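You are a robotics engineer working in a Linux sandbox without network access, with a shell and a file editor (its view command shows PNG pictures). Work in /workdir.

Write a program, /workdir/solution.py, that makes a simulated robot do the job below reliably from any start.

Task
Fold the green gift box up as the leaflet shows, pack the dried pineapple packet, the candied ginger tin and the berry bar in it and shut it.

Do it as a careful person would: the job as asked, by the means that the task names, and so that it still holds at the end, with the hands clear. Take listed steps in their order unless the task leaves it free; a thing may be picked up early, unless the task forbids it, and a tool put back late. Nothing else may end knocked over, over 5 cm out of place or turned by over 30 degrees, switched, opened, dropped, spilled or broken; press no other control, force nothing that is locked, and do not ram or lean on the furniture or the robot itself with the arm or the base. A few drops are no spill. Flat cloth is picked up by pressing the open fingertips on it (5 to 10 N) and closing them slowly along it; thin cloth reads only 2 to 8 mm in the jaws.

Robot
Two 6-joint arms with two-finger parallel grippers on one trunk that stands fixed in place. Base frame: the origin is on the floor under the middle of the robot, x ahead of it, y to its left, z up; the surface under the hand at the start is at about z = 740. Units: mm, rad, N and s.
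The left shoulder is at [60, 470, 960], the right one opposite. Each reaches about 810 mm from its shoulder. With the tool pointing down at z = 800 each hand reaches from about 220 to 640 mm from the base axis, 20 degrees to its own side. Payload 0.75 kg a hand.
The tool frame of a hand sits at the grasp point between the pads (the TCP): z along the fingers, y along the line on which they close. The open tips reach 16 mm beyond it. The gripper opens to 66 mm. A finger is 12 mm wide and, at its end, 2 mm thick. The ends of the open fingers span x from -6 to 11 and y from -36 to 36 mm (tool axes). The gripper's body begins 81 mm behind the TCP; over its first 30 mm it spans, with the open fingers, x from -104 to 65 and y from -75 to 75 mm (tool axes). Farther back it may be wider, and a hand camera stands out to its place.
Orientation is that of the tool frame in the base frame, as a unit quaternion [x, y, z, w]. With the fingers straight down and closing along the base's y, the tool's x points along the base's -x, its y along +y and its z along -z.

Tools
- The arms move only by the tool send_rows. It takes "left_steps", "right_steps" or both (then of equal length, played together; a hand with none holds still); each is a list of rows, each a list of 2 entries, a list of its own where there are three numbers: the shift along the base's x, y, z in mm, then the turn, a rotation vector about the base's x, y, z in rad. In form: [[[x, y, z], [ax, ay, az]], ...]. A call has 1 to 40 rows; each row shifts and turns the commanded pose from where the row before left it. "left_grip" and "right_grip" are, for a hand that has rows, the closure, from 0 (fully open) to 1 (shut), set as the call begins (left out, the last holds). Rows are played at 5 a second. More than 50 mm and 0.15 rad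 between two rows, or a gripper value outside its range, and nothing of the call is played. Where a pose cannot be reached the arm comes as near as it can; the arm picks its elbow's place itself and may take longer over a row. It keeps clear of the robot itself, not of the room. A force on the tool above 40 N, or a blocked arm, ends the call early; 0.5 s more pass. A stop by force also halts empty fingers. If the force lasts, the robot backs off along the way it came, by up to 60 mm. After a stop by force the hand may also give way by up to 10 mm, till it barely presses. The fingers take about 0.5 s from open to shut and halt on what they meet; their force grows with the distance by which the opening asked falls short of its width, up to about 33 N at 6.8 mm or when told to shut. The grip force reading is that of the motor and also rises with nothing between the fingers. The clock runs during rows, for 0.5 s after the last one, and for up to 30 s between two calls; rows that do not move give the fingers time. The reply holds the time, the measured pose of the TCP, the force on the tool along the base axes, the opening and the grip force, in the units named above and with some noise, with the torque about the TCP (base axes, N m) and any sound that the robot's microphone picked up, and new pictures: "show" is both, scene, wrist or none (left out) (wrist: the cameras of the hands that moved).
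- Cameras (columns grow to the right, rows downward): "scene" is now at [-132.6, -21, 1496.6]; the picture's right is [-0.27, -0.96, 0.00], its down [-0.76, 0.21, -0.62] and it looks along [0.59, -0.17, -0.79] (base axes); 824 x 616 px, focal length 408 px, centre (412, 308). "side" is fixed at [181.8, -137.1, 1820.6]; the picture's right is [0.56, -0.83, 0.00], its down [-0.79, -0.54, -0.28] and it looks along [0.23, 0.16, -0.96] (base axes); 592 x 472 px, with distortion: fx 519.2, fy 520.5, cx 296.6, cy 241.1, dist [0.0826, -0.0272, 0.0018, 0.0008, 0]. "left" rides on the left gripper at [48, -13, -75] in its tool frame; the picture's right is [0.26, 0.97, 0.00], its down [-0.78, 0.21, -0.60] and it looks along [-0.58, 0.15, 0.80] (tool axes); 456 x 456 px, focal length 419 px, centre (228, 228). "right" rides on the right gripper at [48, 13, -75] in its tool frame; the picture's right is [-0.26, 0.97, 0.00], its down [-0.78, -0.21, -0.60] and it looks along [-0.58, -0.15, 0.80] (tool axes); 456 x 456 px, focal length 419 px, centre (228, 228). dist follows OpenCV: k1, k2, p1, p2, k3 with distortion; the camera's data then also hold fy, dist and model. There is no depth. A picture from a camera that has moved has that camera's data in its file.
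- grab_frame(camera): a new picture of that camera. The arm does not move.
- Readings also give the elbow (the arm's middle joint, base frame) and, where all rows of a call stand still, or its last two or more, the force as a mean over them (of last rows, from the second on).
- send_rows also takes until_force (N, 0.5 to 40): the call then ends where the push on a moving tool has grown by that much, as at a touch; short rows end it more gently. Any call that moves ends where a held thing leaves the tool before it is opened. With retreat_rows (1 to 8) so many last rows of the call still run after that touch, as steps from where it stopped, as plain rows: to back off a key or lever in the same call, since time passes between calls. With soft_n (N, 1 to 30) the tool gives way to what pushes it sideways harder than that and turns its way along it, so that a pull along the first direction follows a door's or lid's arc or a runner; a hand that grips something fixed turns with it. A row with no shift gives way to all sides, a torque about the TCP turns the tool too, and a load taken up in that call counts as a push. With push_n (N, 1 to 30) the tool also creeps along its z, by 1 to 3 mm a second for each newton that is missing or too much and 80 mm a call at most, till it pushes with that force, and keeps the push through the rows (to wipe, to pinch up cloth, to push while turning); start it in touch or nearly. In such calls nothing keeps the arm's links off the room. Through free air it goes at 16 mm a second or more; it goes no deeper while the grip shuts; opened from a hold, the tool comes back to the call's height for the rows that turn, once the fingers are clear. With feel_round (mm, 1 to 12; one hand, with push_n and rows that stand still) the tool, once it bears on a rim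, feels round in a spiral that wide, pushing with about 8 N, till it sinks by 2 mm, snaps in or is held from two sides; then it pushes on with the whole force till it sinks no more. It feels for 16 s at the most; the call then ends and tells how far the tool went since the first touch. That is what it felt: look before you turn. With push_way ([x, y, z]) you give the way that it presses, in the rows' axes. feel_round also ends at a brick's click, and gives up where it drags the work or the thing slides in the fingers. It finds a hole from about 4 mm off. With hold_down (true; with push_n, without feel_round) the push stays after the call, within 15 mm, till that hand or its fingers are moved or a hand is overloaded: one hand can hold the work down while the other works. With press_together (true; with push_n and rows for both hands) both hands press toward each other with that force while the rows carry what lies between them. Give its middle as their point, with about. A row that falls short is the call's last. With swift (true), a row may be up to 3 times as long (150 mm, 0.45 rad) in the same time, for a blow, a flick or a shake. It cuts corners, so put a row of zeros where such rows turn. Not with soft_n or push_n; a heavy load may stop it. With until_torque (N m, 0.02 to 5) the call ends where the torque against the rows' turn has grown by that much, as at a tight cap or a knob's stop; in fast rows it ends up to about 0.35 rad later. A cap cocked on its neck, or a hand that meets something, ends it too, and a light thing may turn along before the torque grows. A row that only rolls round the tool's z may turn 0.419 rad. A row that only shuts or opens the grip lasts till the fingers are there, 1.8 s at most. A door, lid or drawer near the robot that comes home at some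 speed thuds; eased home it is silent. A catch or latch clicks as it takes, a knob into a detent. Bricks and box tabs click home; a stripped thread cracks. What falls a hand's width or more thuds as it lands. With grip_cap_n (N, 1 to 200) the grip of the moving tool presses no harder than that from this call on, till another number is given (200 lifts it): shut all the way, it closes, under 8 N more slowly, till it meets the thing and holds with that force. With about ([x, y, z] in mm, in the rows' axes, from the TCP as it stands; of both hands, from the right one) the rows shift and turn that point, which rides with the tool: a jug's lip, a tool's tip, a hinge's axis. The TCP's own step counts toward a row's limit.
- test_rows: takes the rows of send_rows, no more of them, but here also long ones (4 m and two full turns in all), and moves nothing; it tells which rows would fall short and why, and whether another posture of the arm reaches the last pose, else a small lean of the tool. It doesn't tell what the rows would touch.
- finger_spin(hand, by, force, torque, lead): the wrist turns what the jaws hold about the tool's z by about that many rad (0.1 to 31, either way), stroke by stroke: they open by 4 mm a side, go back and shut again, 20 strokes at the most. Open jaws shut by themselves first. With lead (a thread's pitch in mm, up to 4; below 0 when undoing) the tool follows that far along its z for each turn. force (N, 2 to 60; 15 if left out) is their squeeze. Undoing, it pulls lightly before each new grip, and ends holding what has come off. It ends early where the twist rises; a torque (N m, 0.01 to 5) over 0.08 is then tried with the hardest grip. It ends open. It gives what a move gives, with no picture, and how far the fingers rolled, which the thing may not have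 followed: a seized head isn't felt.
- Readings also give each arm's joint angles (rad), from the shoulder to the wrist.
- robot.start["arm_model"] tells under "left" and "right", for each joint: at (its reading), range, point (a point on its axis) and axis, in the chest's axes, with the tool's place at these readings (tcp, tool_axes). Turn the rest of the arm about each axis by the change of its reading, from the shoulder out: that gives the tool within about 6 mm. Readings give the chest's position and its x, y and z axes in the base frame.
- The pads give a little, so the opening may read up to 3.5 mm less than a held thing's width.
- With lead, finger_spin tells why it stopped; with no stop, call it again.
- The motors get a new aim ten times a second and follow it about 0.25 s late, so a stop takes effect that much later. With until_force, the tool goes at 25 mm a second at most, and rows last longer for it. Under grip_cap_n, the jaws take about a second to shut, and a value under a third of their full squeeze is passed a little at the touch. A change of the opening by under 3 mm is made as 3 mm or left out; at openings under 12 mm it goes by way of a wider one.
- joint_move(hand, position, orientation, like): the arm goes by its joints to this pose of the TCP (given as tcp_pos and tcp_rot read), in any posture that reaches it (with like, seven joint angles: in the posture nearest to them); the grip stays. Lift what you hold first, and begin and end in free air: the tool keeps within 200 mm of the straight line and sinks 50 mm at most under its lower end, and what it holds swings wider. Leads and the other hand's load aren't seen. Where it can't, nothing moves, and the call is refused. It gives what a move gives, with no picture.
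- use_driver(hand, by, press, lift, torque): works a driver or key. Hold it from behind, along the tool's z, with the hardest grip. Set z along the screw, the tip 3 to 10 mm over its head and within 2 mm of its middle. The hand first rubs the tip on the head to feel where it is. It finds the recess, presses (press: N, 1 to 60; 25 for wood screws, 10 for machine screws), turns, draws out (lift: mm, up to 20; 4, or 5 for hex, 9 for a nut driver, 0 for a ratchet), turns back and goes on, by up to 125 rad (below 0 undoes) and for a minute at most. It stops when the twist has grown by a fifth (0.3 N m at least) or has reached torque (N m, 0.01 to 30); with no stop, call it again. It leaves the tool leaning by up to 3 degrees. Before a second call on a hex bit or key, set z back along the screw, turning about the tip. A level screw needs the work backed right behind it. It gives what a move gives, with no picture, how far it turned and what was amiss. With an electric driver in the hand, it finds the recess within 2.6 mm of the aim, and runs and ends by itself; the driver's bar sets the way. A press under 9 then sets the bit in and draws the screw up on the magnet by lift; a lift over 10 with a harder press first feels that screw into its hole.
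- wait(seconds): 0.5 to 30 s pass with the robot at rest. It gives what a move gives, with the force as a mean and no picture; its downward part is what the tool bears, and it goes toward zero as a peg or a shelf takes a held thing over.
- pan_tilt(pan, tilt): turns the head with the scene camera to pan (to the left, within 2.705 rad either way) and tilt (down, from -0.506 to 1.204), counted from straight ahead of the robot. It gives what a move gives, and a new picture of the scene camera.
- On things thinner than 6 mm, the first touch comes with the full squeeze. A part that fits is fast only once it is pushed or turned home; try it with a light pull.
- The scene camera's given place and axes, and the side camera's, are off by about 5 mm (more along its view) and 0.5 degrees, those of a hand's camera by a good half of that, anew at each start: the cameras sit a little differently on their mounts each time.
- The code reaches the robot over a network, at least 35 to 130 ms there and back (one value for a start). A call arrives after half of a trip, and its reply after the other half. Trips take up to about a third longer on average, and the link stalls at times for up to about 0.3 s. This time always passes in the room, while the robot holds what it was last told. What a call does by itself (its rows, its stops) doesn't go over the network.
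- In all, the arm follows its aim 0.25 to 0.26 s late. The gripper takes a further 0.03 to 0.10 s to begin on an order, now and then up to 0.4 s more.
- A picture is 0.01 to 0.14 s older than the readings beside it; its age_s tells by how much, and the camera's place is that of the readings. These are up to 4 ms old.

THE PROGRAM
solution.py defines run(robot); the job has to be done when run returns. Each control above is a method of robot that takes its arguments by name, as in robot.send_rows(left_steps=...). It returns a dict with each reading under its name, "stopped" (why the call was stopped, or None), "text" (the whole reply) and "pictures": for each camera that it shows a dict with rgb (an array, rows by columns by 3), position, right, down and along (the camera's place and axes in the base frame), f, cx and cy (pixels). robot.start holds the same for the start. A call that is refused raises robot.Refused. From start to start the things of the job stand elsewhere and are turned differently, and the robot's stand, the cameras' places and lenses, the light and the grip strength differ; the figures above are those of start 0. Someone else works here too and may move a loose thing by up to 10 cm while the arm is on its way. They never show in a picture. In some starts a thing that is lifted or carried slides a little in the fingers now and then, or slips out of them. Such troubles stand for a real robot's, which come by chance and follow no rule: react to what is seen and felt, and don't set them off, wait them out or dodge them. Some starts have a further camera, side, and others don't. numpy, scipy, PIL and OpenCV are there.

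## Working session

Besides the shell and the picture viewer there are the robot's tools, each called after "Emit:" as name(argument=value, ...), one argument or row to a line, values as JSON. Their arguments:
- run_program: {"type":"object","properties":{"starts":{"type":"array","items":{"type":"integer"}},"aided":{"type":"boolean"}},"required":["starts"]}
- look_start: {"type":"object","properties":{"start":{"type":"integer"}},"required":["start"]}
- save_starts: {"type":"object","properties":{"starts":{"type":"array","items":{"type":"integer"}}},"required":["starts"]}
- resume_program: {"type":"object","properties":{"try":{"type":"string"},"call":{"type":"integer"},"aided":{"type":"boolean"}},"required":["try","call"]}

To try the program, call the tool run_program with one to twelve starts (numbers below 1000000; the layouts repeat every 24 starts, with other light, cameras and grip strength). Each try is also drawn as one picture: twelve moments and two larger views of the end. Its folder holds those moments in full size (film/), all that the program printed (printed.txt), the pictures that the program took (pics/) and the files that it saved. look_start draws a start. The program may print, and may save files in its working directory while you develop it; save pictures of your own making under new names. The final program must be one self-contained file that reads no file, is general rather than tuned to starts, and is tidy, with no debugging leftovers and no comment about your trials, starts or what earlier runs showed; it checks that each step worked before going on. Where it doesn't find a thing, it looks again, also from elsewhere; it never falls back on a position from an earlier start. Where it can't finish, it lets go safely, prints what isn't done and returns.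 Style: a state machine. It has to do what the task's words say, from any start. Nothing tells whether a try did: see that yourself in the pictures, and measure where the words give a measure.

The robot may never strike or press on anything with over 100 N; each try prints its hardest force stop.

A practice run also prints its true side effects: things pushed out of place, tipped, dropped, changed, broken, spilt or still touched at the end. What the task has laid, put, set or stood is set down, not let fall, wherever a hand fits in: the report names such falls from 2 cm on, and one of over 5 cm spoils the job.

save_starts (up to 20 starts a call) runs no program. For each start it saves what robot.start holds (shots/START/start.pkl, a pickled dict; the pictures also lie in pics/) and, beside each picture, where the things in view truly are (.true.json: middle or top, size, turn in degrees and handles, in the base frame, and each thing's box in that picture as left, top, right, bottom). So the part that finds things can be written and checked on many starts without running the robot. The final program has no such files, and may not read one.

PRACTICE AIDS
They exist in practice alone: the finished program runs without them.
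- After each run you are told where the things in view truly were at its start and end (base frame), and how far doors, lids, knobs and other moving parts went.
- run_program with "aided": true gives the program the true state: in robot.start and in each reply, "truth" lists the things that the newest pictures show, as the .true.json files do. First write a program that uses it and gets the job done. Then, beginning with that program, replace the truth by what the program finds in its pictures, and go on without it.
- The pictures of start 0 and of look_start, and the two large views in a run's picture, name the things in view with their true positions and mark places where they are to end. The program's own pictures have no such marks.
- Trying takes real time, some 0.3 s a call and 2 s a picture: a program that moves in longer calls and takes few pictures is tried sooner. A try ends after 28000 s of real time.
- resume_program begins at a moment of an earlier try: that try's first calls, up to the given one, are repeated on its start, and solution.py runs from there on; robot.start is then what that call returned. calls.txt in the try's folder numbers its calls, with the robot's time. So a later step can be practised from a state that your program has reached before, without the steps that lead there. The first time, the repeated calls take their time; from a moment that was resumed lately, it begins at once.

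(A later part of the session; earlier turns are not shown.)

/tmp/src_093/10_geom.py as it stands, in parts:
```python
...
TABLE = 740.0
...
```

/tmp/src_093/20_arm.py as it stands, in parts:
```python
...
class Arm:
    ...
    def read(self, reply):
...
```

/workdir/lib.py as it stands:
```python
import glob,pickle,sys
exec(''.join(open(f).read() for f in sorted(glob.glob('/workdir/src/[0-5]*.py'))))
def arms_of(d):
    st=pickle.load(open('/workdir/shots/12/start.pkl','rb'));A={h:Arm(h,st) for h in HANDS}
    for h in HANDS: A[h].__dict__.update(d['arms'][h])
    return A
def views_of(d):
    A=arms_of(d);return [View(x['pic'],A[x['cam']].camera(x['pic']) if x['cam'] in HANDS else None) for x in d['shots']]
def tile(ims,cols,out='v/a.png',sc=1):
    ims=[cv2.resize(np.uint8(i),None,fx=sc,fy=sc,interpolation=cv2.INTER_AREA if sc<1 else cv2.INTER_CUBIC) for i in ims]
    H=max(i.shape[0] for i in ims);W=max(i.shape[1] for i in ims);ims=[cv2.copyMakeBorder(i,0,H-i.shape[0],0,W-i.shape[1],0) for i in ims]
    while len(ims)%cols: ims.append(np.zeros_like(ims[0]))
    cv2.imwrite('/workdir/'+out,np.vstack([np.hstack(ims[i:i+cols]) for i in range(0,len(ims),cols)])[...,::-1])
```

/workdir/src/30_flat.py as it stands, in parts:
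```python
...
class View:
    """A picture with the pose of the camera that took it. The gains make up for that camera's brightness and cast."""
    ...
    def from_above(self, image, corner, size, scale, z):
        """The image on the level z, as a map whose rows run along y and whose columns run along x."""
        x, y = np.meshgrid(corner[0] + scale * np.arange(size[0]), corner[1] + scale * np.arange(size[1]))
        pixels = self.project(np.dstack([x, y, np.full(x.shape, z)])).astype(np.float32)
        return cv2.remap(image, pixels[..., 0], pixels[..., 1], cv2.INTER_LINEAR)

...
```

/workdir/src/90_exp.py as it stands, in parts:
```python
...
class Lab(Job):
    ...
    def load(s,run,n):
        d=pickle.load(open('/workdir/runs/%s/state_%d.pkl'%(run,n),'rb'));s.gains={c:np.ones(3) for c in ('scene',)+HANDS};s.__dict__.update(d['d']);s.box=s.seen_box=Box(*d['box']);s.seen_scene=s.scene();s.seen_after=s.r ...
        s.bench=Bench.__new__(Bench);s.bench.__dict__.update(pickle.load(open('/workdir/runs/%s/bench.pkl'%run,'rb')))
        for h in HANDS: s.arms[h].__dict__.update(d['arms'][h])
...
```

```bash
cd /workdir; cat src/49_lid.py; cat src/43_touch.py
```

```text
# ---------------------------------------------------------------- the lid

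class Closer(Filler):
    """Folds the lid's flaps and shuts the box."""

    def raise_lid(self):
        """Swing the lid, which hangs out backward, upright with a finger behind it."""
        def behind(shape, off=0, x=60, force=0):
            angle = shape.angles["lid"]
            R = shape.tool(np.interp(angle, (-80, 0), (0, -5)), np.interp(angle, (-80, 0), (22, 28)))
            tip = shape.point(x, 170, -np.interp(angle, (-80, -40, 0), (19, 17, 8)) - off, "lid")
            return tip, R, force * shape.way(0, 0, 1, "lid")

        up = self.box.bending({"lid": 15}, step=8)
        down = up[-1].bending({"lid": -15}, step=8)
        self.hold_wall(LEFT, 45, 8)
        self.reach(RIGHT, *behind(up[0], 6, 100)[:2], 0)
        self.stroke(RIGHT, [behind(up[0], 6, 80), behind(up[0], 6)] + [behind(shape, force=1.5) for shape in up], rest=4)
        self.stroke(RIGHT, [behind(shape) for shape in down] + [behind(down[-1], 5, x) for x in (80, 105)])
        self.box = self.box.bent({"lid": -11})
        self.leave(LEFT, 45)

    def bend_flap(self, name, panel, pinches, there, back):
        """Pinch a flap of the lid, take it through the keys there, let its crease set, and come back through the others."""
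        there = self.box.bending(*there)
        back = there[-1].bending(*back)
        holder = self.swept(OTHER[name], [self.on_wall(self.box, OTHER[name], 45, 8)], 8)
        pinch = self.best_pinch(name, panel, pinches, there + back, holder)
        self.hold_wall(OTHER[name], 45, 8)
        self.take(name, self.box.pinch(panel, *pinch), 30, gap=28)
        self.follow(name, panel, pinch, there)
        self.dwell(4)
        self.follow(name, panel, pinch, back)
        self.leave(name, 36)
        self.leave(OTHER[name], 45)

    def fold_wing(self, name):
        g, wing = SIGN[name], name + " wing"
        pinches = [(107.5 * g, 170, (-g * np.cos(pitch * DEG), -np.sin(pitch * DEG)), 0, flip)
                   for pitch in (60, 70, 75, 80, 85, 90) for flip in (1, -1)]
        self.bend_flap(name, wing, pinches, [{"lid": 6}, {wing: 158}], [{wing: 92}])
        self.box = self.box.bent({"lid": -11, wing: 86})

    def fold_tuck(self):
        """Crease the tuck. Where it leans away from the robot, the jaws stand it upright as they shut on it."""
        lid, tuck = self.box.angles["lid"], self.box.angles["tuck"]
        lean = max(0, -lid - tuck)
        self.box = self.box.bent({"lid": lid - 0.35 * lean, "tuck": tuck + 1.35 * lean})
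        pinches = [(-42, 245, (slant, -1), 18, flip) for slant in (0.2, 0.3, 0.4, 0.5) for flip in (1, -1)]
        self.bend_flap(LEFT, "tuck", pinches, [{"lid": -10, "tuck": 30}, {"lid": -72, "tuck": 125}],
                       [{"lid": -45, "tuck": 85}, {"lid": -15, "tuck": 70}])

    def hold_rim(self, force=15, gap=6):
        """Press on the outer edge of the right wall, where the hand is clear of the closing lid."""
        R = self.box.tool(0, 45, 90)
        tip, load = self.box.point(85.5, 5, 51) + R[:, 2] * gap / 2, force * self.box.way(-0.36, 0, -1)
        self.reach(RIGHT, *backed((tip, R), 22), gap)
        self.confirm_box()
        self.slide(RIGHT, backed((tip, R), 6)[0])
        self.settle(RIGHT)
        self.stroke(RIGHT, [(tip, R, load * share) for share in (0, 0.3, 0.6, 1)], rest=2)

    def shut_lid(self, gap=38):
        """Bring the lid down with the tuck between the open fingers: one bends the tuck in, the other pushes the lid."""
        def finger_at(point, side, elevation):
            R = rot(self.box.way(1, 0) * (90 - elevation) * DEG) @ self.box.tool(180, 78, 192)
            return point - side * R[:, 1] * np.sign(R[:, 1] @ self.box.way(0, -1)) * gap / 2, R

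        def on_tuck(shape, off=0):
            lid, tuck = shape.angles["lid"], shape.angles["tuck"]
            elevation = min(180 - lid - np.arcsin(26 * np.sin(tuck * DEG) / gap) / DEG, np.interp(lid, (-10, 40), (70, 90)))
            load = (np.interp(lid, (10, 50, 70), (0, 1.5, 2.5)) * shape.way(0, 0, 1, "lid")
                    + np.interp(tuck, (80, 115), (0, 1.5)) * shape.way(0, 0, 1, "tuck"))
            return *finger_at(shape.point(0, 226.7, -1 - off, "tuck"), 1, elevation), load

        def on_lid(lid):
            y, elevation, force = (np.interp(lid, (75, 77, 81, 94), values)
                                   for values in ((161, 165, 177, 177), (72, 77, 85, 88), (2.5, 2.5, 3, 7)))
            shape = self.box.bent({"lid": lid})
            return *finger_at(shape.point(0, y, -1, "lid"), -1, elevation), force * shape.way(0, 0, 1, "lid")

        lid, tuck = self.box.angles["lid"], self.box.angles["tuck"]
        over = self.box.bending({"lid": max(lid, 25)}, {"lid": max(lid, 45), "tuck": tuck + 10}, {"lid": 50, "tuck": 95}, step=5)
        inside = [self.box.bent({"lid": lid, "tuck": tuck}) for lid, tuck in
                  ((52, 106), (54, 117), (57, 117), (61, 117), (66, 117), (70, 115))]
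        self.hold_rim()
        self.reach(LEFT, *on_tuck(self.box, 16)[:2], gap)
        self.stroke(LEFT, unloaded([on_tuck(self.box, 8)[:2]]))
        self.settle(LEFT)
        self.stroke(LEFT, [on_tuck(self.box, 3)] + [on_tuck(shape) for shape in over])
        self.track(LEFT, [on_tuck(shape) for shape in inside] + [on_lid(lid) for lid in (73, 75, 77, 79, 81, 85)])
        self.stroke(LEFT, [on_lid(lid) for lid in (88, 91, 94)], rest=4)
        self.box = self.box.bent({"lid": 91, "tuck": 88})
        self.lift_off(LEFT, 50)
        self.leave(RIGHT, 30, 14)

    def press_lid(self):
        """Push home a lid whose flaps are inside already."""
        R = self.box.tool(180, 78, 192)
        steps = [(shape.point(0, 180, -1, "lid"), R, 4 * shape.way(0, 0, 1, "lid"))
                 for shape in self.box.bending({"lid": 95}, step=4)]
        self.reach(LEFT, steps[0][0] + 25 * UP, R, 0)
        self.confirm_box()
        self.stroke(LEFT, steps, rest=4, until_force=20)
        self.box = self.box.bent({"lid": 91, "tuck": 88})
        self.lift_off(LEFT, 50)


# ---------------------------------------------------------------- touching the card

SLIDING_FRICTION = 0.3


def unloaded(poses):
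    return [(tip, R, ZERO) for tip, R in poses]


def backed(pose, length):
    """The pose drawn back along the fingers."""
    return pose[0] - pose[1][:, 2] * length, pose[1]


class Toucher(Observer):
    """Holds down, drags and pinches."""

    def swept(self, name, poses, gap):
        """Points on a hand on its way through the poses."""
        goals = self.joints(name, poses)
        if goals is None:
            raise Failed(f"the {name} arm cannot follow a stroke to {np.round(poses[-1][0])}")
        return np.vstack([self.arms[name].surface(q, gap) for q in goals[::1 + len(goals) // 6] + goals[-1:]])

    def pressing_poses(self, name, paths, points, hands=np.zeros((0, 3))):
        """Poses in which the shut fingertips follow one of the paths, as steep and as far from everything as can be."""
        arm, best = self.arms[name], (-99, None)
        for rank, path in enumerate(paths):
            home = np.arctan2(*(SHOULDER[name] - path[0])[1::-1]) / DEG
            for elevation, aside, roll in itertools.product((82, 70, 60, 51, 43), range(-75, 76, 15), (0, 90, -90)):
                cost = 0.25 * (90 - elevation) + 0.03 * abs(aside) + 3 * rank
                if 50 - cost < best[0]:
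                    continue
                R = Box((0, 0, 0)).tool(home + aside, elevation, roll)
                poses = [(point + UP * tip_drop(R, 0), R) for point in path]
                goals = self.joints(name, [(poses[0][0] + 22 * UP, R)] + poses + [(poses[-1][0] + 22 * UP, R)])
                if goals is None:
                    continue
                room = 25
                for q in goals[1:-1][::1 + len(path) // 4] + goals[-2:-1]:
                    room = min(room, *arm.clearance(q, 0, points), min(arm.clearance(q, 0, hands)) - 14,
                               arm.headroom(q), (q[2] - 0.5) * 120, (q[4] - 0.15) * 120, (2.9 - abs(q[5])) * 60)
                if room > 4 and 2 * room - cost > best[0]:
                    best = 2 * room - cost, poses
        return best[1]

    def press_on(self, name, pose, force):
        tip, R = pose
        self.reach(name, tip + 22 * UP, R, 0)
        self.confirm_box()
        self.stroke(name, [(tip + UP * height, R, -UP * force * share)
                           for height, share in ((12, 0), (5, 0), (2, 0), (0, 0), (0, 0.3), (0, 0.6), (0, 1))])

    def hold_down(self, name, spots, force, shapes, hands):
        """Press the card on the table at one of the spots, clear of the shapes it takes and of the other hand's way."""
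        points = np.vstack([shape.raised() for shape in shapes[::1 + len(shapes) // 10] + shapes[-1:]] + [self.things()])
        poses = self.pressing_poses(name, [[self.box.point(x, y, CARD / 2)] for x, y in spots], points, hands)
        if poses is None:
            raise Failed(f"the {name} hand finds no room to hold the card down")
        self.press_on(name, poses[0], force)

    def lift_off(self, name, height=22):
        """End a push and raise the fingertips."""
        tip, R = self.now(name)
        sideways = self.arms[name].load * (1, 1, 0)
        self.stroke(name, [(tip, R, sideways), (tip + UP * height / 2, R, sideways), (tip + UP * height, R, ZERO)])

    def drag(self, poses, force):
        """Press with one or both hands and take what is under the fingertips along their poses."""
        goals, loads = {}, {}
        for name, own in poses.items():
            self.press_on(name, own[0], force)
            ways = np.gradient([tip for tip, _ in own], axis=0)
            ways /= np.linalg.norm(ways, axis=1, keepdims=True) + 0.2
            goals[name], loads[name] = self.joints(name, own), list(force * (SLIDING_FRICTION * ways - UP))
        self.play(goals, loads=loads, rest=2)
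        for name in poses:
            trace("drag", name, self.arms[name].tip() - self.now(name)[0], self.arms[name].force)
        for name, own in poses.items():
            tip, R = np.r_[self.arms[name].tip()[:2], own[-1][0][2]], own[-1][1]
            self.stroke(name, [(tip, R, -UP * force), (tip, R, ZERO), (tip + 10 * UP, R, ZERO), (tip + 22 * UP, R, ZERO)])

    def take(self, name, pose, approach, thickness=CARD, gap=24):
        """Come along the fingers to the pose and shut the jaws on the card there."""
        self.reach(name, *backed(pose, approach), gap)
        self.confirm_box()
        self.slide(name, pose[0], step=8)
        self.settle(name)
        self.grip(name, 0)
        trace("  take", name, self.arms[name].gap)
        if not max(0.35, thickness - 3.5) < self.arms[name].gap < thickness + 3:
            raise Failed(f"the {name} jaws missed the card")

    def leave(self, name, back=34, gap=22):
        """Open the jaws and draw them back."""
        self.stroke(name, unloaded([self.now(name)]))
        self.grip(name, gap, grip_cap_n=200)
        self.slide(name, backed(self.now(name), back)[0])

    def best_pinch(self, name, panel, pinches, shapes, hands=np.zeros((0, 3))):
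        """The pinch with which a hand follows a panel through the shapes with the most room."""
        arm, things, best = self.arms[name], self.things(), (0, None)
        for pinch in pinches:
            poses = [shape.pinch(panel, *pinch) for shape in shapes]
            goals = self.joints(name, [backed(poses[0], 30)] + poses + [backed(poses[-1], 34)])
            if goals is None:
                continue
            room = 40
            for q, shape in list(zip(goals, shapes[:1] + shapes + shapes[-1:]))[::2]:
                room = min(room, min(arm.clearance(q, 10, hands)) - 12, min(arm.clearance(q, 10, things)),
                           arm.clearance(q, 10, shape.surface())[0], arm.headroom(q) + 10,
                           (q[2] - 0.5) * 100, (q[4] - 0.2) * 150)
            if room > best[0]:
                best = room, pinch
        trace("  pinch", name, panel, best)
        if best[1] is None:
            raise Failed(f"the {name} hand finds no way to take the {panel}")
        return best[1]

    def follow(self, name, panel, pinch, shapes, load=ZERO):
        """Take a pinched panel through the shapes."""
        self.stroke(name, [(*shape.pinch(panel, *pinch), load) for shape in shapes])
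        self.box = shapes[-1]

    def track(self, name, steps, most=9):
        """Move through the steps one by one, making up for the give of the arm; the other hand keeps its push."""
        lead = miss = ZERO
        hold = *self.now(OTHER[name]), self.arms[OTHER[name]].load
        for tip, R, load in steps:
            lead = np.clip(lead + 0.7 * miss, -most, most)
            try:
                self.stroke(name, [(tip + lead, R, load)], rest=2)
            except Stopped:
                self.stroke(OTHER[name], [hold])
            miss = tip - self.arms[name].tip()
        if np.linalg.norm(miss) > most:
            raise Failed(f"the {name} hand is held up")

    def dwell(self, seconds=5):
        """Give a crease time to set."""
        self.note(self.robot.wait(seconds=seconds))
```

```bash
cd /workdir; cat > /tmp/k4.py <<'E'
exec(open('/workdir/lib.py').read())
import cv2
R=[]
for st in range(3000,3080):
    d=pickle.load(open('/workdir/shots/%d/start.pkl'%st,'rb'))
    for cam in ('scene','left','right'):
        p=d['pictures'][cam];v=View(p);T=v.from_above(v.image,(260,-450),(42,80),10,TABLE).reshape(-1,3);T=T[T.min(1)>3]
        T=T[np.argsort(T[:,1]/T[:,0])];w=np.median(T[len(T)//15:len(T)//4],0)
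        g=p['rgb'][...,1].astype(np.float32);hp=g-cv2.medianBlur(p['rgb'][...,1].copy(),5);noise=np.mean(np.minimum(abs(hp),12))
        gx=lambda s:np.percentile(cv2.magnitude(cv2.Sobel(cv2.GaussianBlur(g,(0,0),s),-1,1,0),cv2.Sobel(cv2.GaussianBlur(g,(0,0),s),-1,0,1)),99.7)
        R.append((st,cam,np.log(w[1]/w[0]),np.log(w[1]/w[2]),w[1],noise/w[1]*100,gx(0.5)/gx(2.5)))
for cam in ('scene','left','right'):
    r=[x for x in R if x[1]==cam];A=np.array([x[2:] for x in r]);print(cam)
    for k,n in enumerate(('G/R','G/B','G','noise','sharp')):
        o=np.argsort(A[:,k]);print('  ',n,'med %.2f'%np.median(A[:,k]),[(r[i][0],round(float(A[i,k]),2)) for i in list(o[:4])+list(o[-4:])])
E
python3 /tmp/k4.py; sed -n '/^71[2-9] /,/^748 /p' runs/094_start119/detail.txt | cut -c1-215 | sed 's/lFE=[0-9]* //;s/lBE=[0-9]* //;s/rFE=[0-9]* //;s/rBE=[0-9]* //'
```

```text
scene
   G/R med -0.31 [(3003, -0.39), (3015, -0.37), (3004, -0.37), (3049, -0.36), (3062, -0.24), (3071, -0.23), (3019, -0.23), (3000, -0.22)]
   G/B med 0.44 [(3000, 0.35), (3034, 0.35), (3050, 0.36), (3062, 0.37), (3044, 0.5), (3015, 0.52), (3063, 0.52), (3018, 0.55)]
   G med 87.30 [(3018, 45.32), (3053, 58.86), (3037, 60.9), (3051, 61.87), (3052, 113.25), (3058, 115.23), (3050, 119.78), (3025, 126.9)]
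   noise med 2.46 [(3020, 1.53), (3050, 1.53), (3078, 1.67), (3006, 1.68), (3003, 3.71), (3024, 3.73), (3039, 4.1), (3037, 4.58)]
   sharp med 2.92 [(3042, 2.56), (3078, 2.58), (3038, 2.6), (3067, 2.61), (3003, 3.27), (3069, 3.27), (3037, 3.28), (3051, 3.5)]
left
   G/R med nan [(3036, -0.37), (3013, -0.35), (3001, -0.34), (3058, -0.34), (3010, -0.24), (3068, -0.24), (3071, -0.23), (3016, nan)]
   G/B med nan [(3056, 0.35), (3000, 0.35), (3050, 0.37), (3021, 0.37), (3005, 0.49), (3058, 0.49), (3036, 0.54), (3016, nan)]
   G med nan [(3005, 65.22), (3053, 65.99), (3036, 70.1), (3059, 71.85), (3033, 117.7), (3025, 127.56), (3056, 135.14), (3016, nan)]
   noise med nan [(3025, 0.81), (3033, 0.86), (3056, 1.05), (3002, 1.07), (3021, 2.81), (3045, 3.14), (3053, 3.89), (3016, nan)]
   sharp med 2.68 [(3005, 1.97), (3026, 2.04), (3040, 2.07), (3067, 2.08), (3028, 3.29), (3031, 3.36), (3023, 3.46), (3011, 3.69)]
right
   G/R med -0.31 [(3036, -0.38), (3022, -0.37), (3040, -0.36), (3044, -0.36), (3008, -0.25), (3023, -0.25), (3019, -0.25), (3071, -0.01)]
   G/B med 0.42 [(3071, 0.11), (3050, 0.36), (3007, 0.37), (3035, 0.37), (3032, 0.49), (3024, 0.49), (3077, 0.5), (3063, 0.53)]
   G med 97.57 [(3071, 45.62), (3064, 74.17), (3019, 82.29), (3065, 82.33), (3052, 121.76), (3037, 126.81), (3054, 128.26), (3055, 133.79)]
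   noise med 1.56 [(3041, 0.75), (3024, 0.87), (3056, 0.91), (3046, 0.93), (3013, 2.37), (3043, 2.44), (3008, 2.52), (3071, 3.96)]
   sharp med 3.00 [(3041, 2.23), (3024, 2.27), (3074, 2.32), (3003, 2.34), (3033, 3.63), (3008, 3.65), (3055, 3.73), (3018, 3.77)]
713 ['hold_rim', 'reach', 'travel'] r [98.9  5.  65.2] is [100.4   6.5  62. ] gap 6.8 F [ 2. -2.  1.] ~370,30,741/-90/0 F=90 B=89 Lid=-19 Tk=72 lT=90 rW=87 rO=90 rT=95 rI=84
715 ['shut_lid', 'hold_rim', 'slide'] r [87.6  5.  53.9] is [88.7  6.  50. ] gap 6.8 F [ 2. -2.  1.] ~370,30,741/-90/0 F=90 B=89 Lid=-19 Tk=72 lT=90 rW=87 rO=90 rT=95 rI=84
716 ['shut_lid', 'hold_rim', 'settle'] r [87.6  5.  53.9] is [88.3  5.4 52.7] gap 6.8 F [-1.  0. -3.] ~370,30,741/-90/0 F=90 B=89 Lid=-19 Tk=72 lT=90 rW=87 rO=90 rT=95 rI=84
717 ['shut_lid', 'hold_rim', 'settle'] r [87.6  5.  53.9] is [87.2  6.6 55.7] gap 6.8 F [-1.  2. -2.] ~370,30,741/-90/0 F=90 B=89 Lid=-19 Tk=72 lT=90 rW=87 rO=90 rT=95 rI=84
718 ['shut_lid', 'hold_rim', 'settle'] r [87.6  5.  53.9] is [86.9  2.7 53.4] gap 6.8 F [ 0.  0. -0.] ~370,30,741/-90/0 F=90 B=89 Lid=-19 Tk=72 lT=90 rW=87 rO=90 rT=95 rI=84
719 ['lid', 'shut_lid', 'hold_rim'] r [83.4  5.  49.6] is [ 83.7 -15.4  31.8] gap 5.2 F [0. 0. 2.] ~369,37,741/-91/0 F=90 B=89 Lid=-19 Tk=72 lI=89 rW=87 rO=90 rT=95 rI=84
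720 ['shut_lid', 'reach', 'travel'] l [  3.9  94.5 181.5] is [  4.4  94.3 181.5] gap 37.6 F [-4. -4. -1.] ~369,37,741/-91/0 F=90 B=89 Lid=-19 Tk=72 lW=87 rW=87 rO=90 rT=95 rI=84
721 ['_run_code', 'lid', 'shut_lid'] l [  3.9  89.5 175.2] is [  3.3  88.8 172.7] gap 37.6 F [ 5.  3. -0.] ~369,37,741/-91/0 F=90 B=89 Lid=-19 Tk=72 lW=87 rW=87 rO=90 rT=95 rI=84
722 ['lid', 'shut_lid', 'settle'] l [  3.9  89.5 175.2] is [  3.9  88.2 173.1] gap 37.6 F [-3. -2. -0.] ~369,37,741/-91/0 F=90 B=89 Lid=-19 Tk=72 lW=87 rW=87 rO=90 rT=95 rI=84
723 ['lid', 'shut_lid', 'settle'] l [  3.9  89.5 175.2] is [  3.9  88.8 176.6] gap 37.6 F [-4. -4.  0.] ~369,37,741/-91/0 F=90 B=89 Lid=-19 Tk=72 lW=87 rW=87 rO=90 rT=95 rI=84
724 ['_run_code', 'lid', 'shut_lid'] l [  3.9 -17.4 101.3] is [  6.4 -21.7 101.9] gap 37.6 F [ 4.  1. -1.] ~370,37,741/-91/0 F=90 Lid=46 Tk=94 lW=87 lT=90 rW=87 rO=90 rT=95 rI=84
725 ['lid', 'shut_lid', 'track'] l [  3.9 -14.9  95.5] is [  5.9 -18.7  98.1] gap 37.6 F [-2. -3.  1.] ~374,37,741/-91/0 F=90 Lid=48 Tk=95 lW=87 lT=90 rW=87 rO=90 rT=95 rI=84
726 ['lid', 'shut_lid', 'track'] l [ 2.5 -8.9 88.4] is [ 3.5 -8.8 89.9] gap 37.6 F [-4. -4.  2.] ~389,39,741/-91/0 F=90 Lid=56 Tk=89 lW=88 lT=90 rW=88 rO=90 rT=95 rI=84
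727 ['lid', 'shut_lid', 'track'] l [  2.7 -12.7  85.2] is [  2.3 -11.   85. ] gap 37.6 F [ 4.  4. -1.] ~393,40,741/-92/0 F=90 Lid=60 Tk=81 lW=88 lT=90 rW=88 rO=90 rT=95 rI=84
728 ['lid', 'shut_lid', 'track'] l [  3.8 -16.8  81.7] is [  2.8 -13.7  82.1] gap 37.6 F [ 4.  3. -1.] ~393,40,741/-92/0 F=90 Lid=62 Tk=80 lW=88 lT=90 rW=88 rO=90 rT=95 rI=84
729 ['lid', 'shut_lid', 'track'] l [  4.6 -20.7  75.5] is [  2.6 -17.6  75.8] gap 37.6 F [ 4.  2. -2.] ~393,40,741/-92/0 F=90 Lid=66 Tk=77 lW=88 lT=90 rW=88 rO=90 rT=95 rI=84
730 ['lid', 'shut_lid', 'track'] l [  5.4 -23.6  70.8] is [  3.1 -20.2  70.9] gap 37.6 F [ 3.  2. -1.] ~393,40,741/-92/0 F=90 Lid=69 Tk=75 lW=88 lT=90 rW=88 rO=90 rT=95 rI=84
731 ['lid', 'shut_lid', 'track'] l [ -1.8 -22.9  66.2] is [ -1.3 -26.1  64.7] gap 37.6 F [ 3.  2. -2.] ~392,41,741/-92/0 F=90 Lid=74 Tk=72 lW=88 lT=90 rW=88 rO=90 rT=95 rI=84
732 ['lid', 'shut_lid', 'track'] l [ -3.6 -19.2  65.5] is [ -1.8 -23.8  64.1] gap 37.6 F [-3. -2.  2.] ~392,41,741/-92/0 F=90 Lid=75 Tk=72 lW=88 lT=90 rW=88 rO=90 rT=95 rI=84
733 ['lid', 'shut_lid', 'track'] l [ -5.  -21.7  66.4] is [ -3.8 -24.3  65.8] gap 37.6 F [-4. -1.  2.] ~392,41,741/-92/0 F=90 Lid=74 Tk=72 lW=88 lT=90 rW=88 rO=90 rT=95 rI=84
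734 ['lid', 'shut_lid', 'track'] l [ -5.1 -29.3  66.5] is [ -5.6 -30.6  65.2] gap 37.6 F [-4. -2.  1.] ~391,41,741/-92/0 F=90 Lid=76 Tk=72 lW=88 lT=90 rW=88 rO=90 rT=95 rI=84
735 ['lid', 'shut_lid', 'track'] l [ -3.9 -37.   67. ] is [ -4.7 -38.   64.8] gap 37.6 F [-3. -2.  1.] ~390,41,741/-92/0 F=90 Lid=78 Tk=72 lW=88 rW=88 rO=90 rT=95 rI=84
736 ['lid', 'shut_lid', 'track'] l [ -3.3 -38.6  62.9] is [ -5.1 -40.6  59.9] gap 37.6 F [-4. -1.  2.] ~390,41,741/-92/0 F=90 Lid=82 Tk=72 lW=88 rW=88 rO=90 rT=95 rI=84
737 ['_run_code', 'lid', 'shut_lid'] l [ -3.9 -40.8  49.8] is [ -5.3 -42.1  51.4] gap 37.2 F [-5. -4. 11.] ~390,41,741/-92/0 F=92 Lid=87 Tk=49 lW=89 rW=89 rO=90 rT=95 rI=84
738 ['lid', 'shut_lid', 'lift_off'] l [ -3.9 -40.8  99.8] is [ -4.2 -41.2 102.8] gap 37.6 F [ 0.  0. -3.] ~390,40,741/-92/0 F=91 Lid=55 Tk=59 lW=88 lT=90 rW=88 rO=90 rT=95 rI=84
739 ['lid', 'shut_lid', 'leave'] r [83.4  5.  49.6] is [80.4  5.2 49.8] gap 5.2 F [ 0.  1. -2.] ~390,40,741/-92/0 F=91 B=92 Lid=55 Tk=59 lW=88 rW=88 rO=90 rT=95 rI=84
740 ['shut_lid', 'leave', 'grip'] r [83.4  5.  49.6] is [79.1  6.3 52.2] gap 14.4 F [-0. -0. -2.] ~390,40,741/-92/0 F=91 B=91 Lid=54 Tk=59 lW=88 rW=88 rO=90 rT=95 rI=84
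741 ['shut_lid', 'leave', 'slide'] r [104.6   5.   70.8] is [101.4   5.7  72.3] gap 14.4 F [-2.  3. -2.] ~390,40,741/-92/0 F=91 Lid=54 Tk=60 lW=88 lT=90 rW=88 rO=90 rT=95 rI=84
742 ['look', 'park', 'travel'] l [-238.   -62.2  256.6] is [-239.9  -64.6  253.4] gap 37.6 F [ 1.  1. -1.] ~390,41,741/-92/0 F=91 B=91 Lid=30 Tk=63 lW=87 rW=87 rO=90 rT=95 rI=84
743 ['look', 'park', 'travel'] r [320.6 -58.5 258.2] is [320.6 -57.5 255.9] gap 14.4 F [-1.  3.  1.] ~390,41,741/-92/0 Lid=30 Tk=63 lW=87 lO=90 lT=90 lI=89
744 ['look', 'look', 'travel'] l [-238.   -62.2  256.6] is [-240.1  -64.9  253.5] gap 65.6 F [2. 2. 0.] ~390,41,741/-92/0 Lid=30 Tk=63 lW=87 lO=90 lT=90 lI=89
745 ['look', 'look', 'travel'] r [320.6 -58.5 258.2] is [321.4 -57.7 255.3] gap 66.0 F [-1.  3. -0.] ~390,41,741/-92/0 Lid=30 Tk=63 lW=87 lO=90 lT=90 lI=89
749 ['take', 'reach', 'travel'] r [ 82.6 -44.9  58.6] is [ 81.7 -44.4  57.5] gap 24.0 F [ 3. -1.  1.] ~390,41,741/-92/0 F=91 B=91 Lid=30 Tk=63 lW=87 rW=87 rO=90 rT=95 rI=84
751 ['hold_wall', 'take', 'slide'] r [ 82.6 -18.   31.8] is [ 69.7 -23.7  48.5] gap 23.2 F [ 7. -7. 20.] ~402,51,741/-92/0 F=92 B=91 Lid=30 Tk=63 lW=87 rW=87 rO=90 rT=95 rI=84
752 ['hold_wall', 'take', 'settle'] r [ 82.6 -18.   31.8] is [ 70.7 -19.5  45.6] gap 24.0 F [ 3. -4. 24.] ~402,51,741/-92/0 F=92 B=91 Lid=29 Tk=63 lW=87 rW=87 rO=90 rT=95 rI=84
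753 ['hold_wall', 'take', 'settle'] r [ 82.6 -18.   31.8] is [ 70.9 -19.4  45.3] gap 24.4 F [ 2. -6. 34.] ~402,52,741/-92/0 F=92 B=91 Lid=29 Tk=63 lW=87 rW=87 rO=90 rT=95 rI=84
754 ['hold_wall', 'take', 'settle'] r [ 82.6 -18.   31.8] is [ 71.3 -19.4  45. ] gap 24.8 F [-0. -5. 39.] ~402,51,741/-92/0 F=92 B=91 Lid=29 Tk=63 lW=87 rW=87 rO=90 rT=95 rI=84
755 ['hold_wall', 'take', 'grip'] r [ 82.6 -18.   31.8] is [ 74.6 -15.4  44.4] gap 6.8 F [ 3. -2.  3.] ~396,53,741/-85/0 F=89 B=91 Lid=28 Tk=63 lI=89 rW=87 rO=90 rT=96 rI=84
758 ['_run_code', 'free_hands', 'leave'] r [ 74.4 -15.5  44.3] is [ 74.5 -15.4  43.9] gap 5.6 F [-4. -5. 31.] ~402,51,741/-89/0 F=88 B=91 Lid=28 Tk=63 lI=89 rW=87 rO=90 rT=96 rI=84
759 ['free_hands', 'leave', 'grip'] r [ 74.4 -15.5  44.3] is [87.1 -1.9 42.7] gap 65.2 F [ 3. -3. 33.] ~417,65,741/-92/0 F=92 B=91 Lid=28 Tk=63 lI=89 rW=87 rO=90 rT=95 rI=84
760 ['free_hands', 'leave', 'slide'] r [ 75.3 -47.9  75.6] is [104.  -39.1  38.2] gap 65.6 F [-4.  1. -2.] ~403,46,767/-95/31 F=88 B=90 Lid=24 Tk=72 lI=89 rW=87 rO=90 rT=94 rI=85
761 ['look', 'park', 'travel'] l [-223.   -91.7  256.6] is [-223.   -91.7  257.3] gap 65.6 F [-1. -1. -1.] ~403,46,767/-95/31 F=88 B=90 Lid=24 Tk=72 lI=89 rW=87 rO=90 rT=94 rI=85
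762 ['look', 'park', 'travel'] r [335.1 -65.1 258.2] is [336.5 -63.6 256.8] gap 65.6 F [-2.  2.  1.] ~393,39,741/-106/0 Lid=23 Tk=72 lW=87 lO=89 lT=90 lI=89
766 ['take', 'reach', 'travel'] r [ 82.6 -44.9  58.6] is [ 83.5 -46.6  57.5] gap 23.6 F [2. 0. 1.] ~393,39,741/-106/0 F=89 B=90 Lid=23 Tk=72 lT=90 rW=87 rO=90 rT=94 rI=85
768 ['hold_wall', 'take', 'slide'] r [ 82.6 -18.   31.8] is [ 72.  -27.8  48.5] gap 22.8 F [ 8. -4. 18.] ~403,47,741/-105/0 F=92 B=90 Lid=23 Tk=72 lT=90 rW=87 rO=90 rT=94 rI=85
769 ['hold_wall', 'take', 'settle'] r [ 82.6 -18.   31.8] is [84.4 -4.6 31.3] gap 24.0 F [-3.  1. 11.] ~404,43,741/-107/0 F=90 B=90 Lid=23 Tk=72 lI=89 rW=87 rO=90 rT=94 rI=85
770 ['hold_wall', 'take', 'settle'] r [ 82.6 -18.   31.8] is [85.5 -9.1 31.5] gap 24.0 F [-6.  1.  5.] ~403,42,744/-107/3 F=89 B=90 Lid=23 Tk=72 lI=89 rW=87 rO=90 rT=94 rI=85
771 ['hold_wall', 'take', 'settle'] r [ 82.6 -18.   31.8] is [ 85.9 -21.6  22.7] gap 23.6 F [ 4. -0.  6.] ~397,44,763/-107/25 F=89 B=90 Lid=23 Tk=72 lI=89 rW=87 rO=90 rT=94 rI=86
772 ['hold_wall', 'take', 'grip'] r [ 82.6 -18.   31.8] is [ 85.9 -22.1  22.2] gap 5.6 F [ 3. -0.  5.] ~396,35,762/-108/25 F=88 B=90 Lid=23 Tk=73 lI=89 rW=87 rO=90 rT=94 rI=86
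773 ['lid', 'shift_by_wall', 'hold_wall'] r [ 82.6 -18.   31.7] is [ 86.3 -21.9  22. ] gap 5.6 F [-3.  1. 14.] ~396,34,762/-108/24 F=88 B=90 Lid=23 Tk=73 lI=89 rW=87 rO=90 rT=95 rI=86
774 ['_run_code', 'lid', 'shift_by_wall'] r [102.3 -14.5  31.8] is [106.8 -19.1  22.2] gap 5.6 F [-4.  1. -1.] ~371,24,762/-92/24 F=88 B=90 Lid=23 Tk=73 lI=89 rW=87 rO=90 rT=95 rI=86
775 ['lid', 'shift_by_wall', 'settle'] r [ 82.6 -18.   31.8] is [ 85.3 -21.3  26.3] gap 5.2 F [-3.  1. -3.] ~370,25,764/-90/24 F=88 B=90 Lid=23 Tk=73 lI=89 rW=87 rO=90 rT=95 rI=86
776 ['lid', 'shift_by_wall', 'settle'] r [ 82.6 -18.   31.8] is [ 83.3 -18.7  30.6] gap 5.2 F [-2.  1. -4.] ~372,28,768/-90/25 F=88 B=90 Lid=23 Tk=73 lI=89 rW=87 rO=90 rT=95 rI=86
777 ['lid', 'shift_by_wall', 'leave'] r [ 82.6 -18.   31.8] is [ 83.  -18.3  31.1] gap 5.2 F [-2.  0. -4.] ~372,28,769/-90/25 F=88 B=90 Lid=23 Tk=73 lI=89 rW=87 rO=90 rT=95 rI=86
778 ['shift_by_wall', 'leave', 'grip'] r [ 82.6 -18.   31.8] is [ 81.7 -17.3  33.2] gap 22.4 F [-2.  0. -2.] ~366,29,741/-94/0 F=89 B=90 Lid=20 Tk=69 lT=90 lI=89 rW=87 rO=90 rT=94 rI=85
779 ['shift_by_wall', 'leave', 'slide'] r [ 82.6 -49.8  63.6] is [ 83.8 -49.8  62.3] gap 22.4 F [-4.  1. -3.] ~366,29,741/-94/0 F=89 B=90 Lid=20 Tk=69 lW=86 rW=87 rO=90 rT=94 rI=85
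780 ['look', 'park', 'travel'] r [318.2 -58.4 258.2] is [317.5 -57.5 257.7] gap 22.4 F [-1.  2.  0.] ~366,29,741/-94/0 Tk=69 lW=86 lO=89 lT=90 lI=89 rW=87
781 ['look', 'look', 'travel'] r [318.2 -58.4 258.2] is [318.9 -58.6 257.5] gap 65.6 F [-1.  2.  0.] ~366,29,741/-94/0 Tk=69 lW=86 lO=89 lT=90 lI=89 rW=87
785 ['hold_rim', 'reach', 'travel'] r [98.9  5.  65.2] is [100.8   4.7  64. ] gap 5.6 F [ 2. -3.  1.] ~366,29,741/-94/0 F=89 B=90 Lid=20 Tk=69 lW=86 lT=90 rW=87 rO=90 rT=94 rI=85
787 ['shut_lid', 'hold_rim', 'slide'] r [87.6  5.  53.9] is [88.4  4.7 53.4] gap 5.6 F [ 1. -2.  2.] ~366,29,741/-94/0 F=89 B=90 Lid=20 Tk=69 lW=86 lT=90 rW=87 rO=90 rT=94 rI=85
788 ['lid', 'shut_lid', 'hold_rim'] r [83.4  5.  49.6] is [84.9  3.8 48.5] gap 7.6 F [ 1.  2. 17.] ~366,29,741/-95/0 F=89 B=90 Lid=20 Tk=69 lW=86 lI=89 rW=87 rO=90 rT=96 rI=83
789 ['shut_lid', 'reach', 'travel'] l [  3.9  11.4 166.2] is [  4.7  13.4 166.9] gap 37.6 F [-5. -3. -1.] ~366,29,741/-95/0 F=89 B=90 Lid=20 Tk=69 lW=86 lT=90 rW=87 rO=90 rT=96 rI=83
790 ['_run_code', 'lid', 'shut_lid'] l [  3.9  11.3 158.2] is [  4.1  12.4 159. ] gap 37.6 F [-0.  0.  1.] ~366,29,741/-95/0 F=89 B=90 Lid=20 Tk=69 lW=86 lT=90 rW=87 rO=90 rT=96 rI=83
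791 ['lid', 'shut_lid', 'settle'] l [  3.9  11.3 158.2] is [  4.   11.4 157.4] gap 37.6 F [-4. -3. -1.] ~366,29,741/-95/0 F=89 B=90 Lid=20 Tk=69 lW=86 lT=90 rW=87 rO=90 rT=96 rI=83
792 ['_run_code', 'lid', 'shut_lid'] l [  3.9 -21.6  97.5] is [  5.9 -26.7  93.5] gap 37.6 F [6. 2. 0.] ~366,29,741/-95/0 F=89 B=90 Lid=54 Tk=90 lW=88 lT=90 rW=88 rO=90 rT=96 rI=83
793 ['lid', 'shut_lid', 'track'] l [  3.9 -18.8  91.8] is [  6.  -22.3  88. ] gap 38.0 F [-4. -4.  1.] ~366,29,741/-95/0 F=89 B=89 Lid=56 Tk=105 lW=88 lT=90 rW=89 rO=90 rT=96 rI=83
794 ['lid', 'shut_lid', 'track'] l [  2.4 -12.8  89.4] is [  5.8 -18.9  86.1] gap 38.0 F [-3. -4.  2.] ~366,29,741/-95/0 F=89 B=89 Lid=56 Tk=113 lW=88 lT=90 rW=89 rO=90 rT=96 rI=83
795 ['lid', 'shut_lid', 'track'] l [  1.1 -12.   86.3] is [  3.6 -17.5  82.5] gap 38.0 F [ 6.  1. -0.] ~366,29,741/-95/0 F=89 B=89 Lid=58 Tk=120 lW=88 lT=90 rW=89 rO=90 rT=96 rI=83
796 ['lid', 'shut_lid', 'track'] l [  1.3 -13.7  81.9] is [  2.8 -18.8  78. ] gap 38.0 F [ 5.  0. -1.] ~366,29,741/-95/0 F=89 B=89 Lid=61 Tk=120 lW=88 lT=90 rW=89 rO=90 rT=96 rI=83
797 ['lid', 'shut_lid', 'track'] l [  2.  -16.   75.9] is [  2.4 -20.8  71.8] gap 38.0 F [ 4.  1. -2.] ~366,29,741/-95/0 F=89 B=89 Lid=66 Tk=120 lW=88 lT=90 rW=89 rO=90 rT=96 rI=83
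798 ['lid', 'shut_lid', 'track'] l [  3.  -18.4  71.2] is [  2.6 -22.1  65.5] gap 38.0 F [ 3.  2. -1.] ~366,29,741/-95/0 F=89 B=89 Lid=70 Tk=121 lW=88 lT=90 rW=89 rO=90 rT=96 rI=83
799 ['lid', 'shut_lid', 'track'] l [ -3.8 -18.7  69.3] is [  1.2 -25.1  65.9] gap 38.4 F [5. 3. 0.] ~366,29,741/-95/0 F=89 Lid=69 Tk=117 lW=88 lT=90 rW=89 rO=90 rT=96 rI=83
800 ['lid', 'shut_lid', 'track'] l [ -7.4 -17.7  66. ] is [ -2.1 -27.8  60.8] gap 38.4 F [3. 0. 1.] ~366,29,741/-95/0 F=89 Lid=75 Tk=113 lW=88 lT=90 rW=89 rO=90 rT=96 rI=83
801 ['lid', 'shut_lid', 'track'] l [ -8.6 -19.7  67.4] is [ -4.1 -30.   63.5] gap 38.4 F [-1. -3.  0.] ~366,29,741/-95/0 F=89 Lid=74 Tk=107 lW=88 lT=90 rW=89 rO=90 rT=96 rI=83
802 ['lid', 'shut_lid', 'track'] l [ -8.3 -26.3  67. ] is [ -7.8 -32.8  62.2] gap 37.6 F [-2. -2.  2.] ~366,29,741/-95/0 F=89 Lid=76 Tk=100 lW=88 lT=90 rW=89 rO=90 rT=96 rI=83
803 ['lid', 'shut_lid', 'track'] l [ -5.6 -34.5  67.4] is [ -7.9 -35.9  64. ] gap 38.0 F [-3. -1.  2.] ~366,29,741/-95/0 F=89 Lid=76 Tk=100 lW=88 lT=90 rW=89 rO=90 rT=96 rI=83
804 ['lid', 'shut_lid', 'track'] l [ -2.7 -39.4  61.6] is [ -7.5 -34.9  63.1] gap 37.6 F [-8. -3. 13.] ~366,29,741/-95/0 F=89 Lid=77 Tk=99 lW=88 lT=90 rW=89 rO=90 rT=96 rI=83
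805 ['_run_code', 'free_hands', 'leave'] l [ -2.7 -39.4  61.6] is [ -4.4 -35.2  64.1] gap 37.6 F [1. 2. 0.] ~366,29,741/-95/0 F=89 Lid=77 Tk=99 lW=88 lT=90 rW=89 rO=90 rT=96 rI=83
806 ['free_hands', 'leave', 'grip'] l [ -2.7 -39.4  61.6] is [ -2.1 -37.7  64.8] gap 65.6 F [ 1.  1. -0.] ~366,29,741/-95/0 F=89 Lid=77 Tk=99 lW=88 lT=90 rW=89 rO=90 rT=96 rI=83
807 ['free_hands', 'leave', 'slide'] l [-12.1 -42.5 105.5] is [-11.7 -44.6 102.6] gap 65.6 F [ 4.  2. -1.] ~366,29,741/-95/0 F=89 B=90 Lid=77 Tk=99 lW=88 lT=90 rW=89 rO=90 rT=96 rI=83
808 ['_run_code', 'free_hands', 'leave'] r [83.4  5.  49.6] is [82.5  4.4 50.7] gap 5.6 F [-2.  1. -2.] ~366,31,741/-94/0 F=89 B=90 Lid=77 Tk=99 lW=88 lT=90 rW=88 rO=90 rT=96 rI=83
809 ['free_hands', 'leave', 'grip'] r [83.4  5.  49.6] is [81.8  5.3 51.4] gap 65.6 F [-2.  2. -2.] ~367,40,741/-94/0 F=89 B=90 Lid=76 Tk=99 lW=88 lT=90 rW=88 rO=90 rT=96 rI=83
810 ['free_hands', 'leave', 'slide'] r [115.2   5.   81.4] is [113.2   4.6  79.6] gap 65.6 F [-2.  2. -4.] ~367,40,741/-94/0 F=89 Lid=76 Tk=99 lW=88 lT=90 rW=88 rO=90 rT=96 rI=83
811 ['look', 'park', 'travel'] l [-233.8  -78.1  256.6] is [-233.2  -79.2  254.9] gap 65.6 F [1. 3. 0.] ~367,40,741/-94/0 F=89 B=90 Lid=76 Tk=99 lW=88 lT=90 rW=88 rO=90 rT=96 rI=83
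812 ['look', 'park', 'travel'] r [322.8 -28.7 258.2] is [324.2 -30.6 256.3] gap 65.6 F [-1.  2.  0.] ~367,40,741/-94/0 Lid=76 Tk=99 lW=88 lO=89 lT=90 lI=89
numpy/_core/fromnumeric.py:3860: RuntimeWarning: Mean of empty slice.
  return _methods._mean(a, axis=axis, dtype=dtype,
numpy/_core/_methods.py:136: RuntimeWarning: invalid value encountered in divide
  ret = um.true_divide(
```

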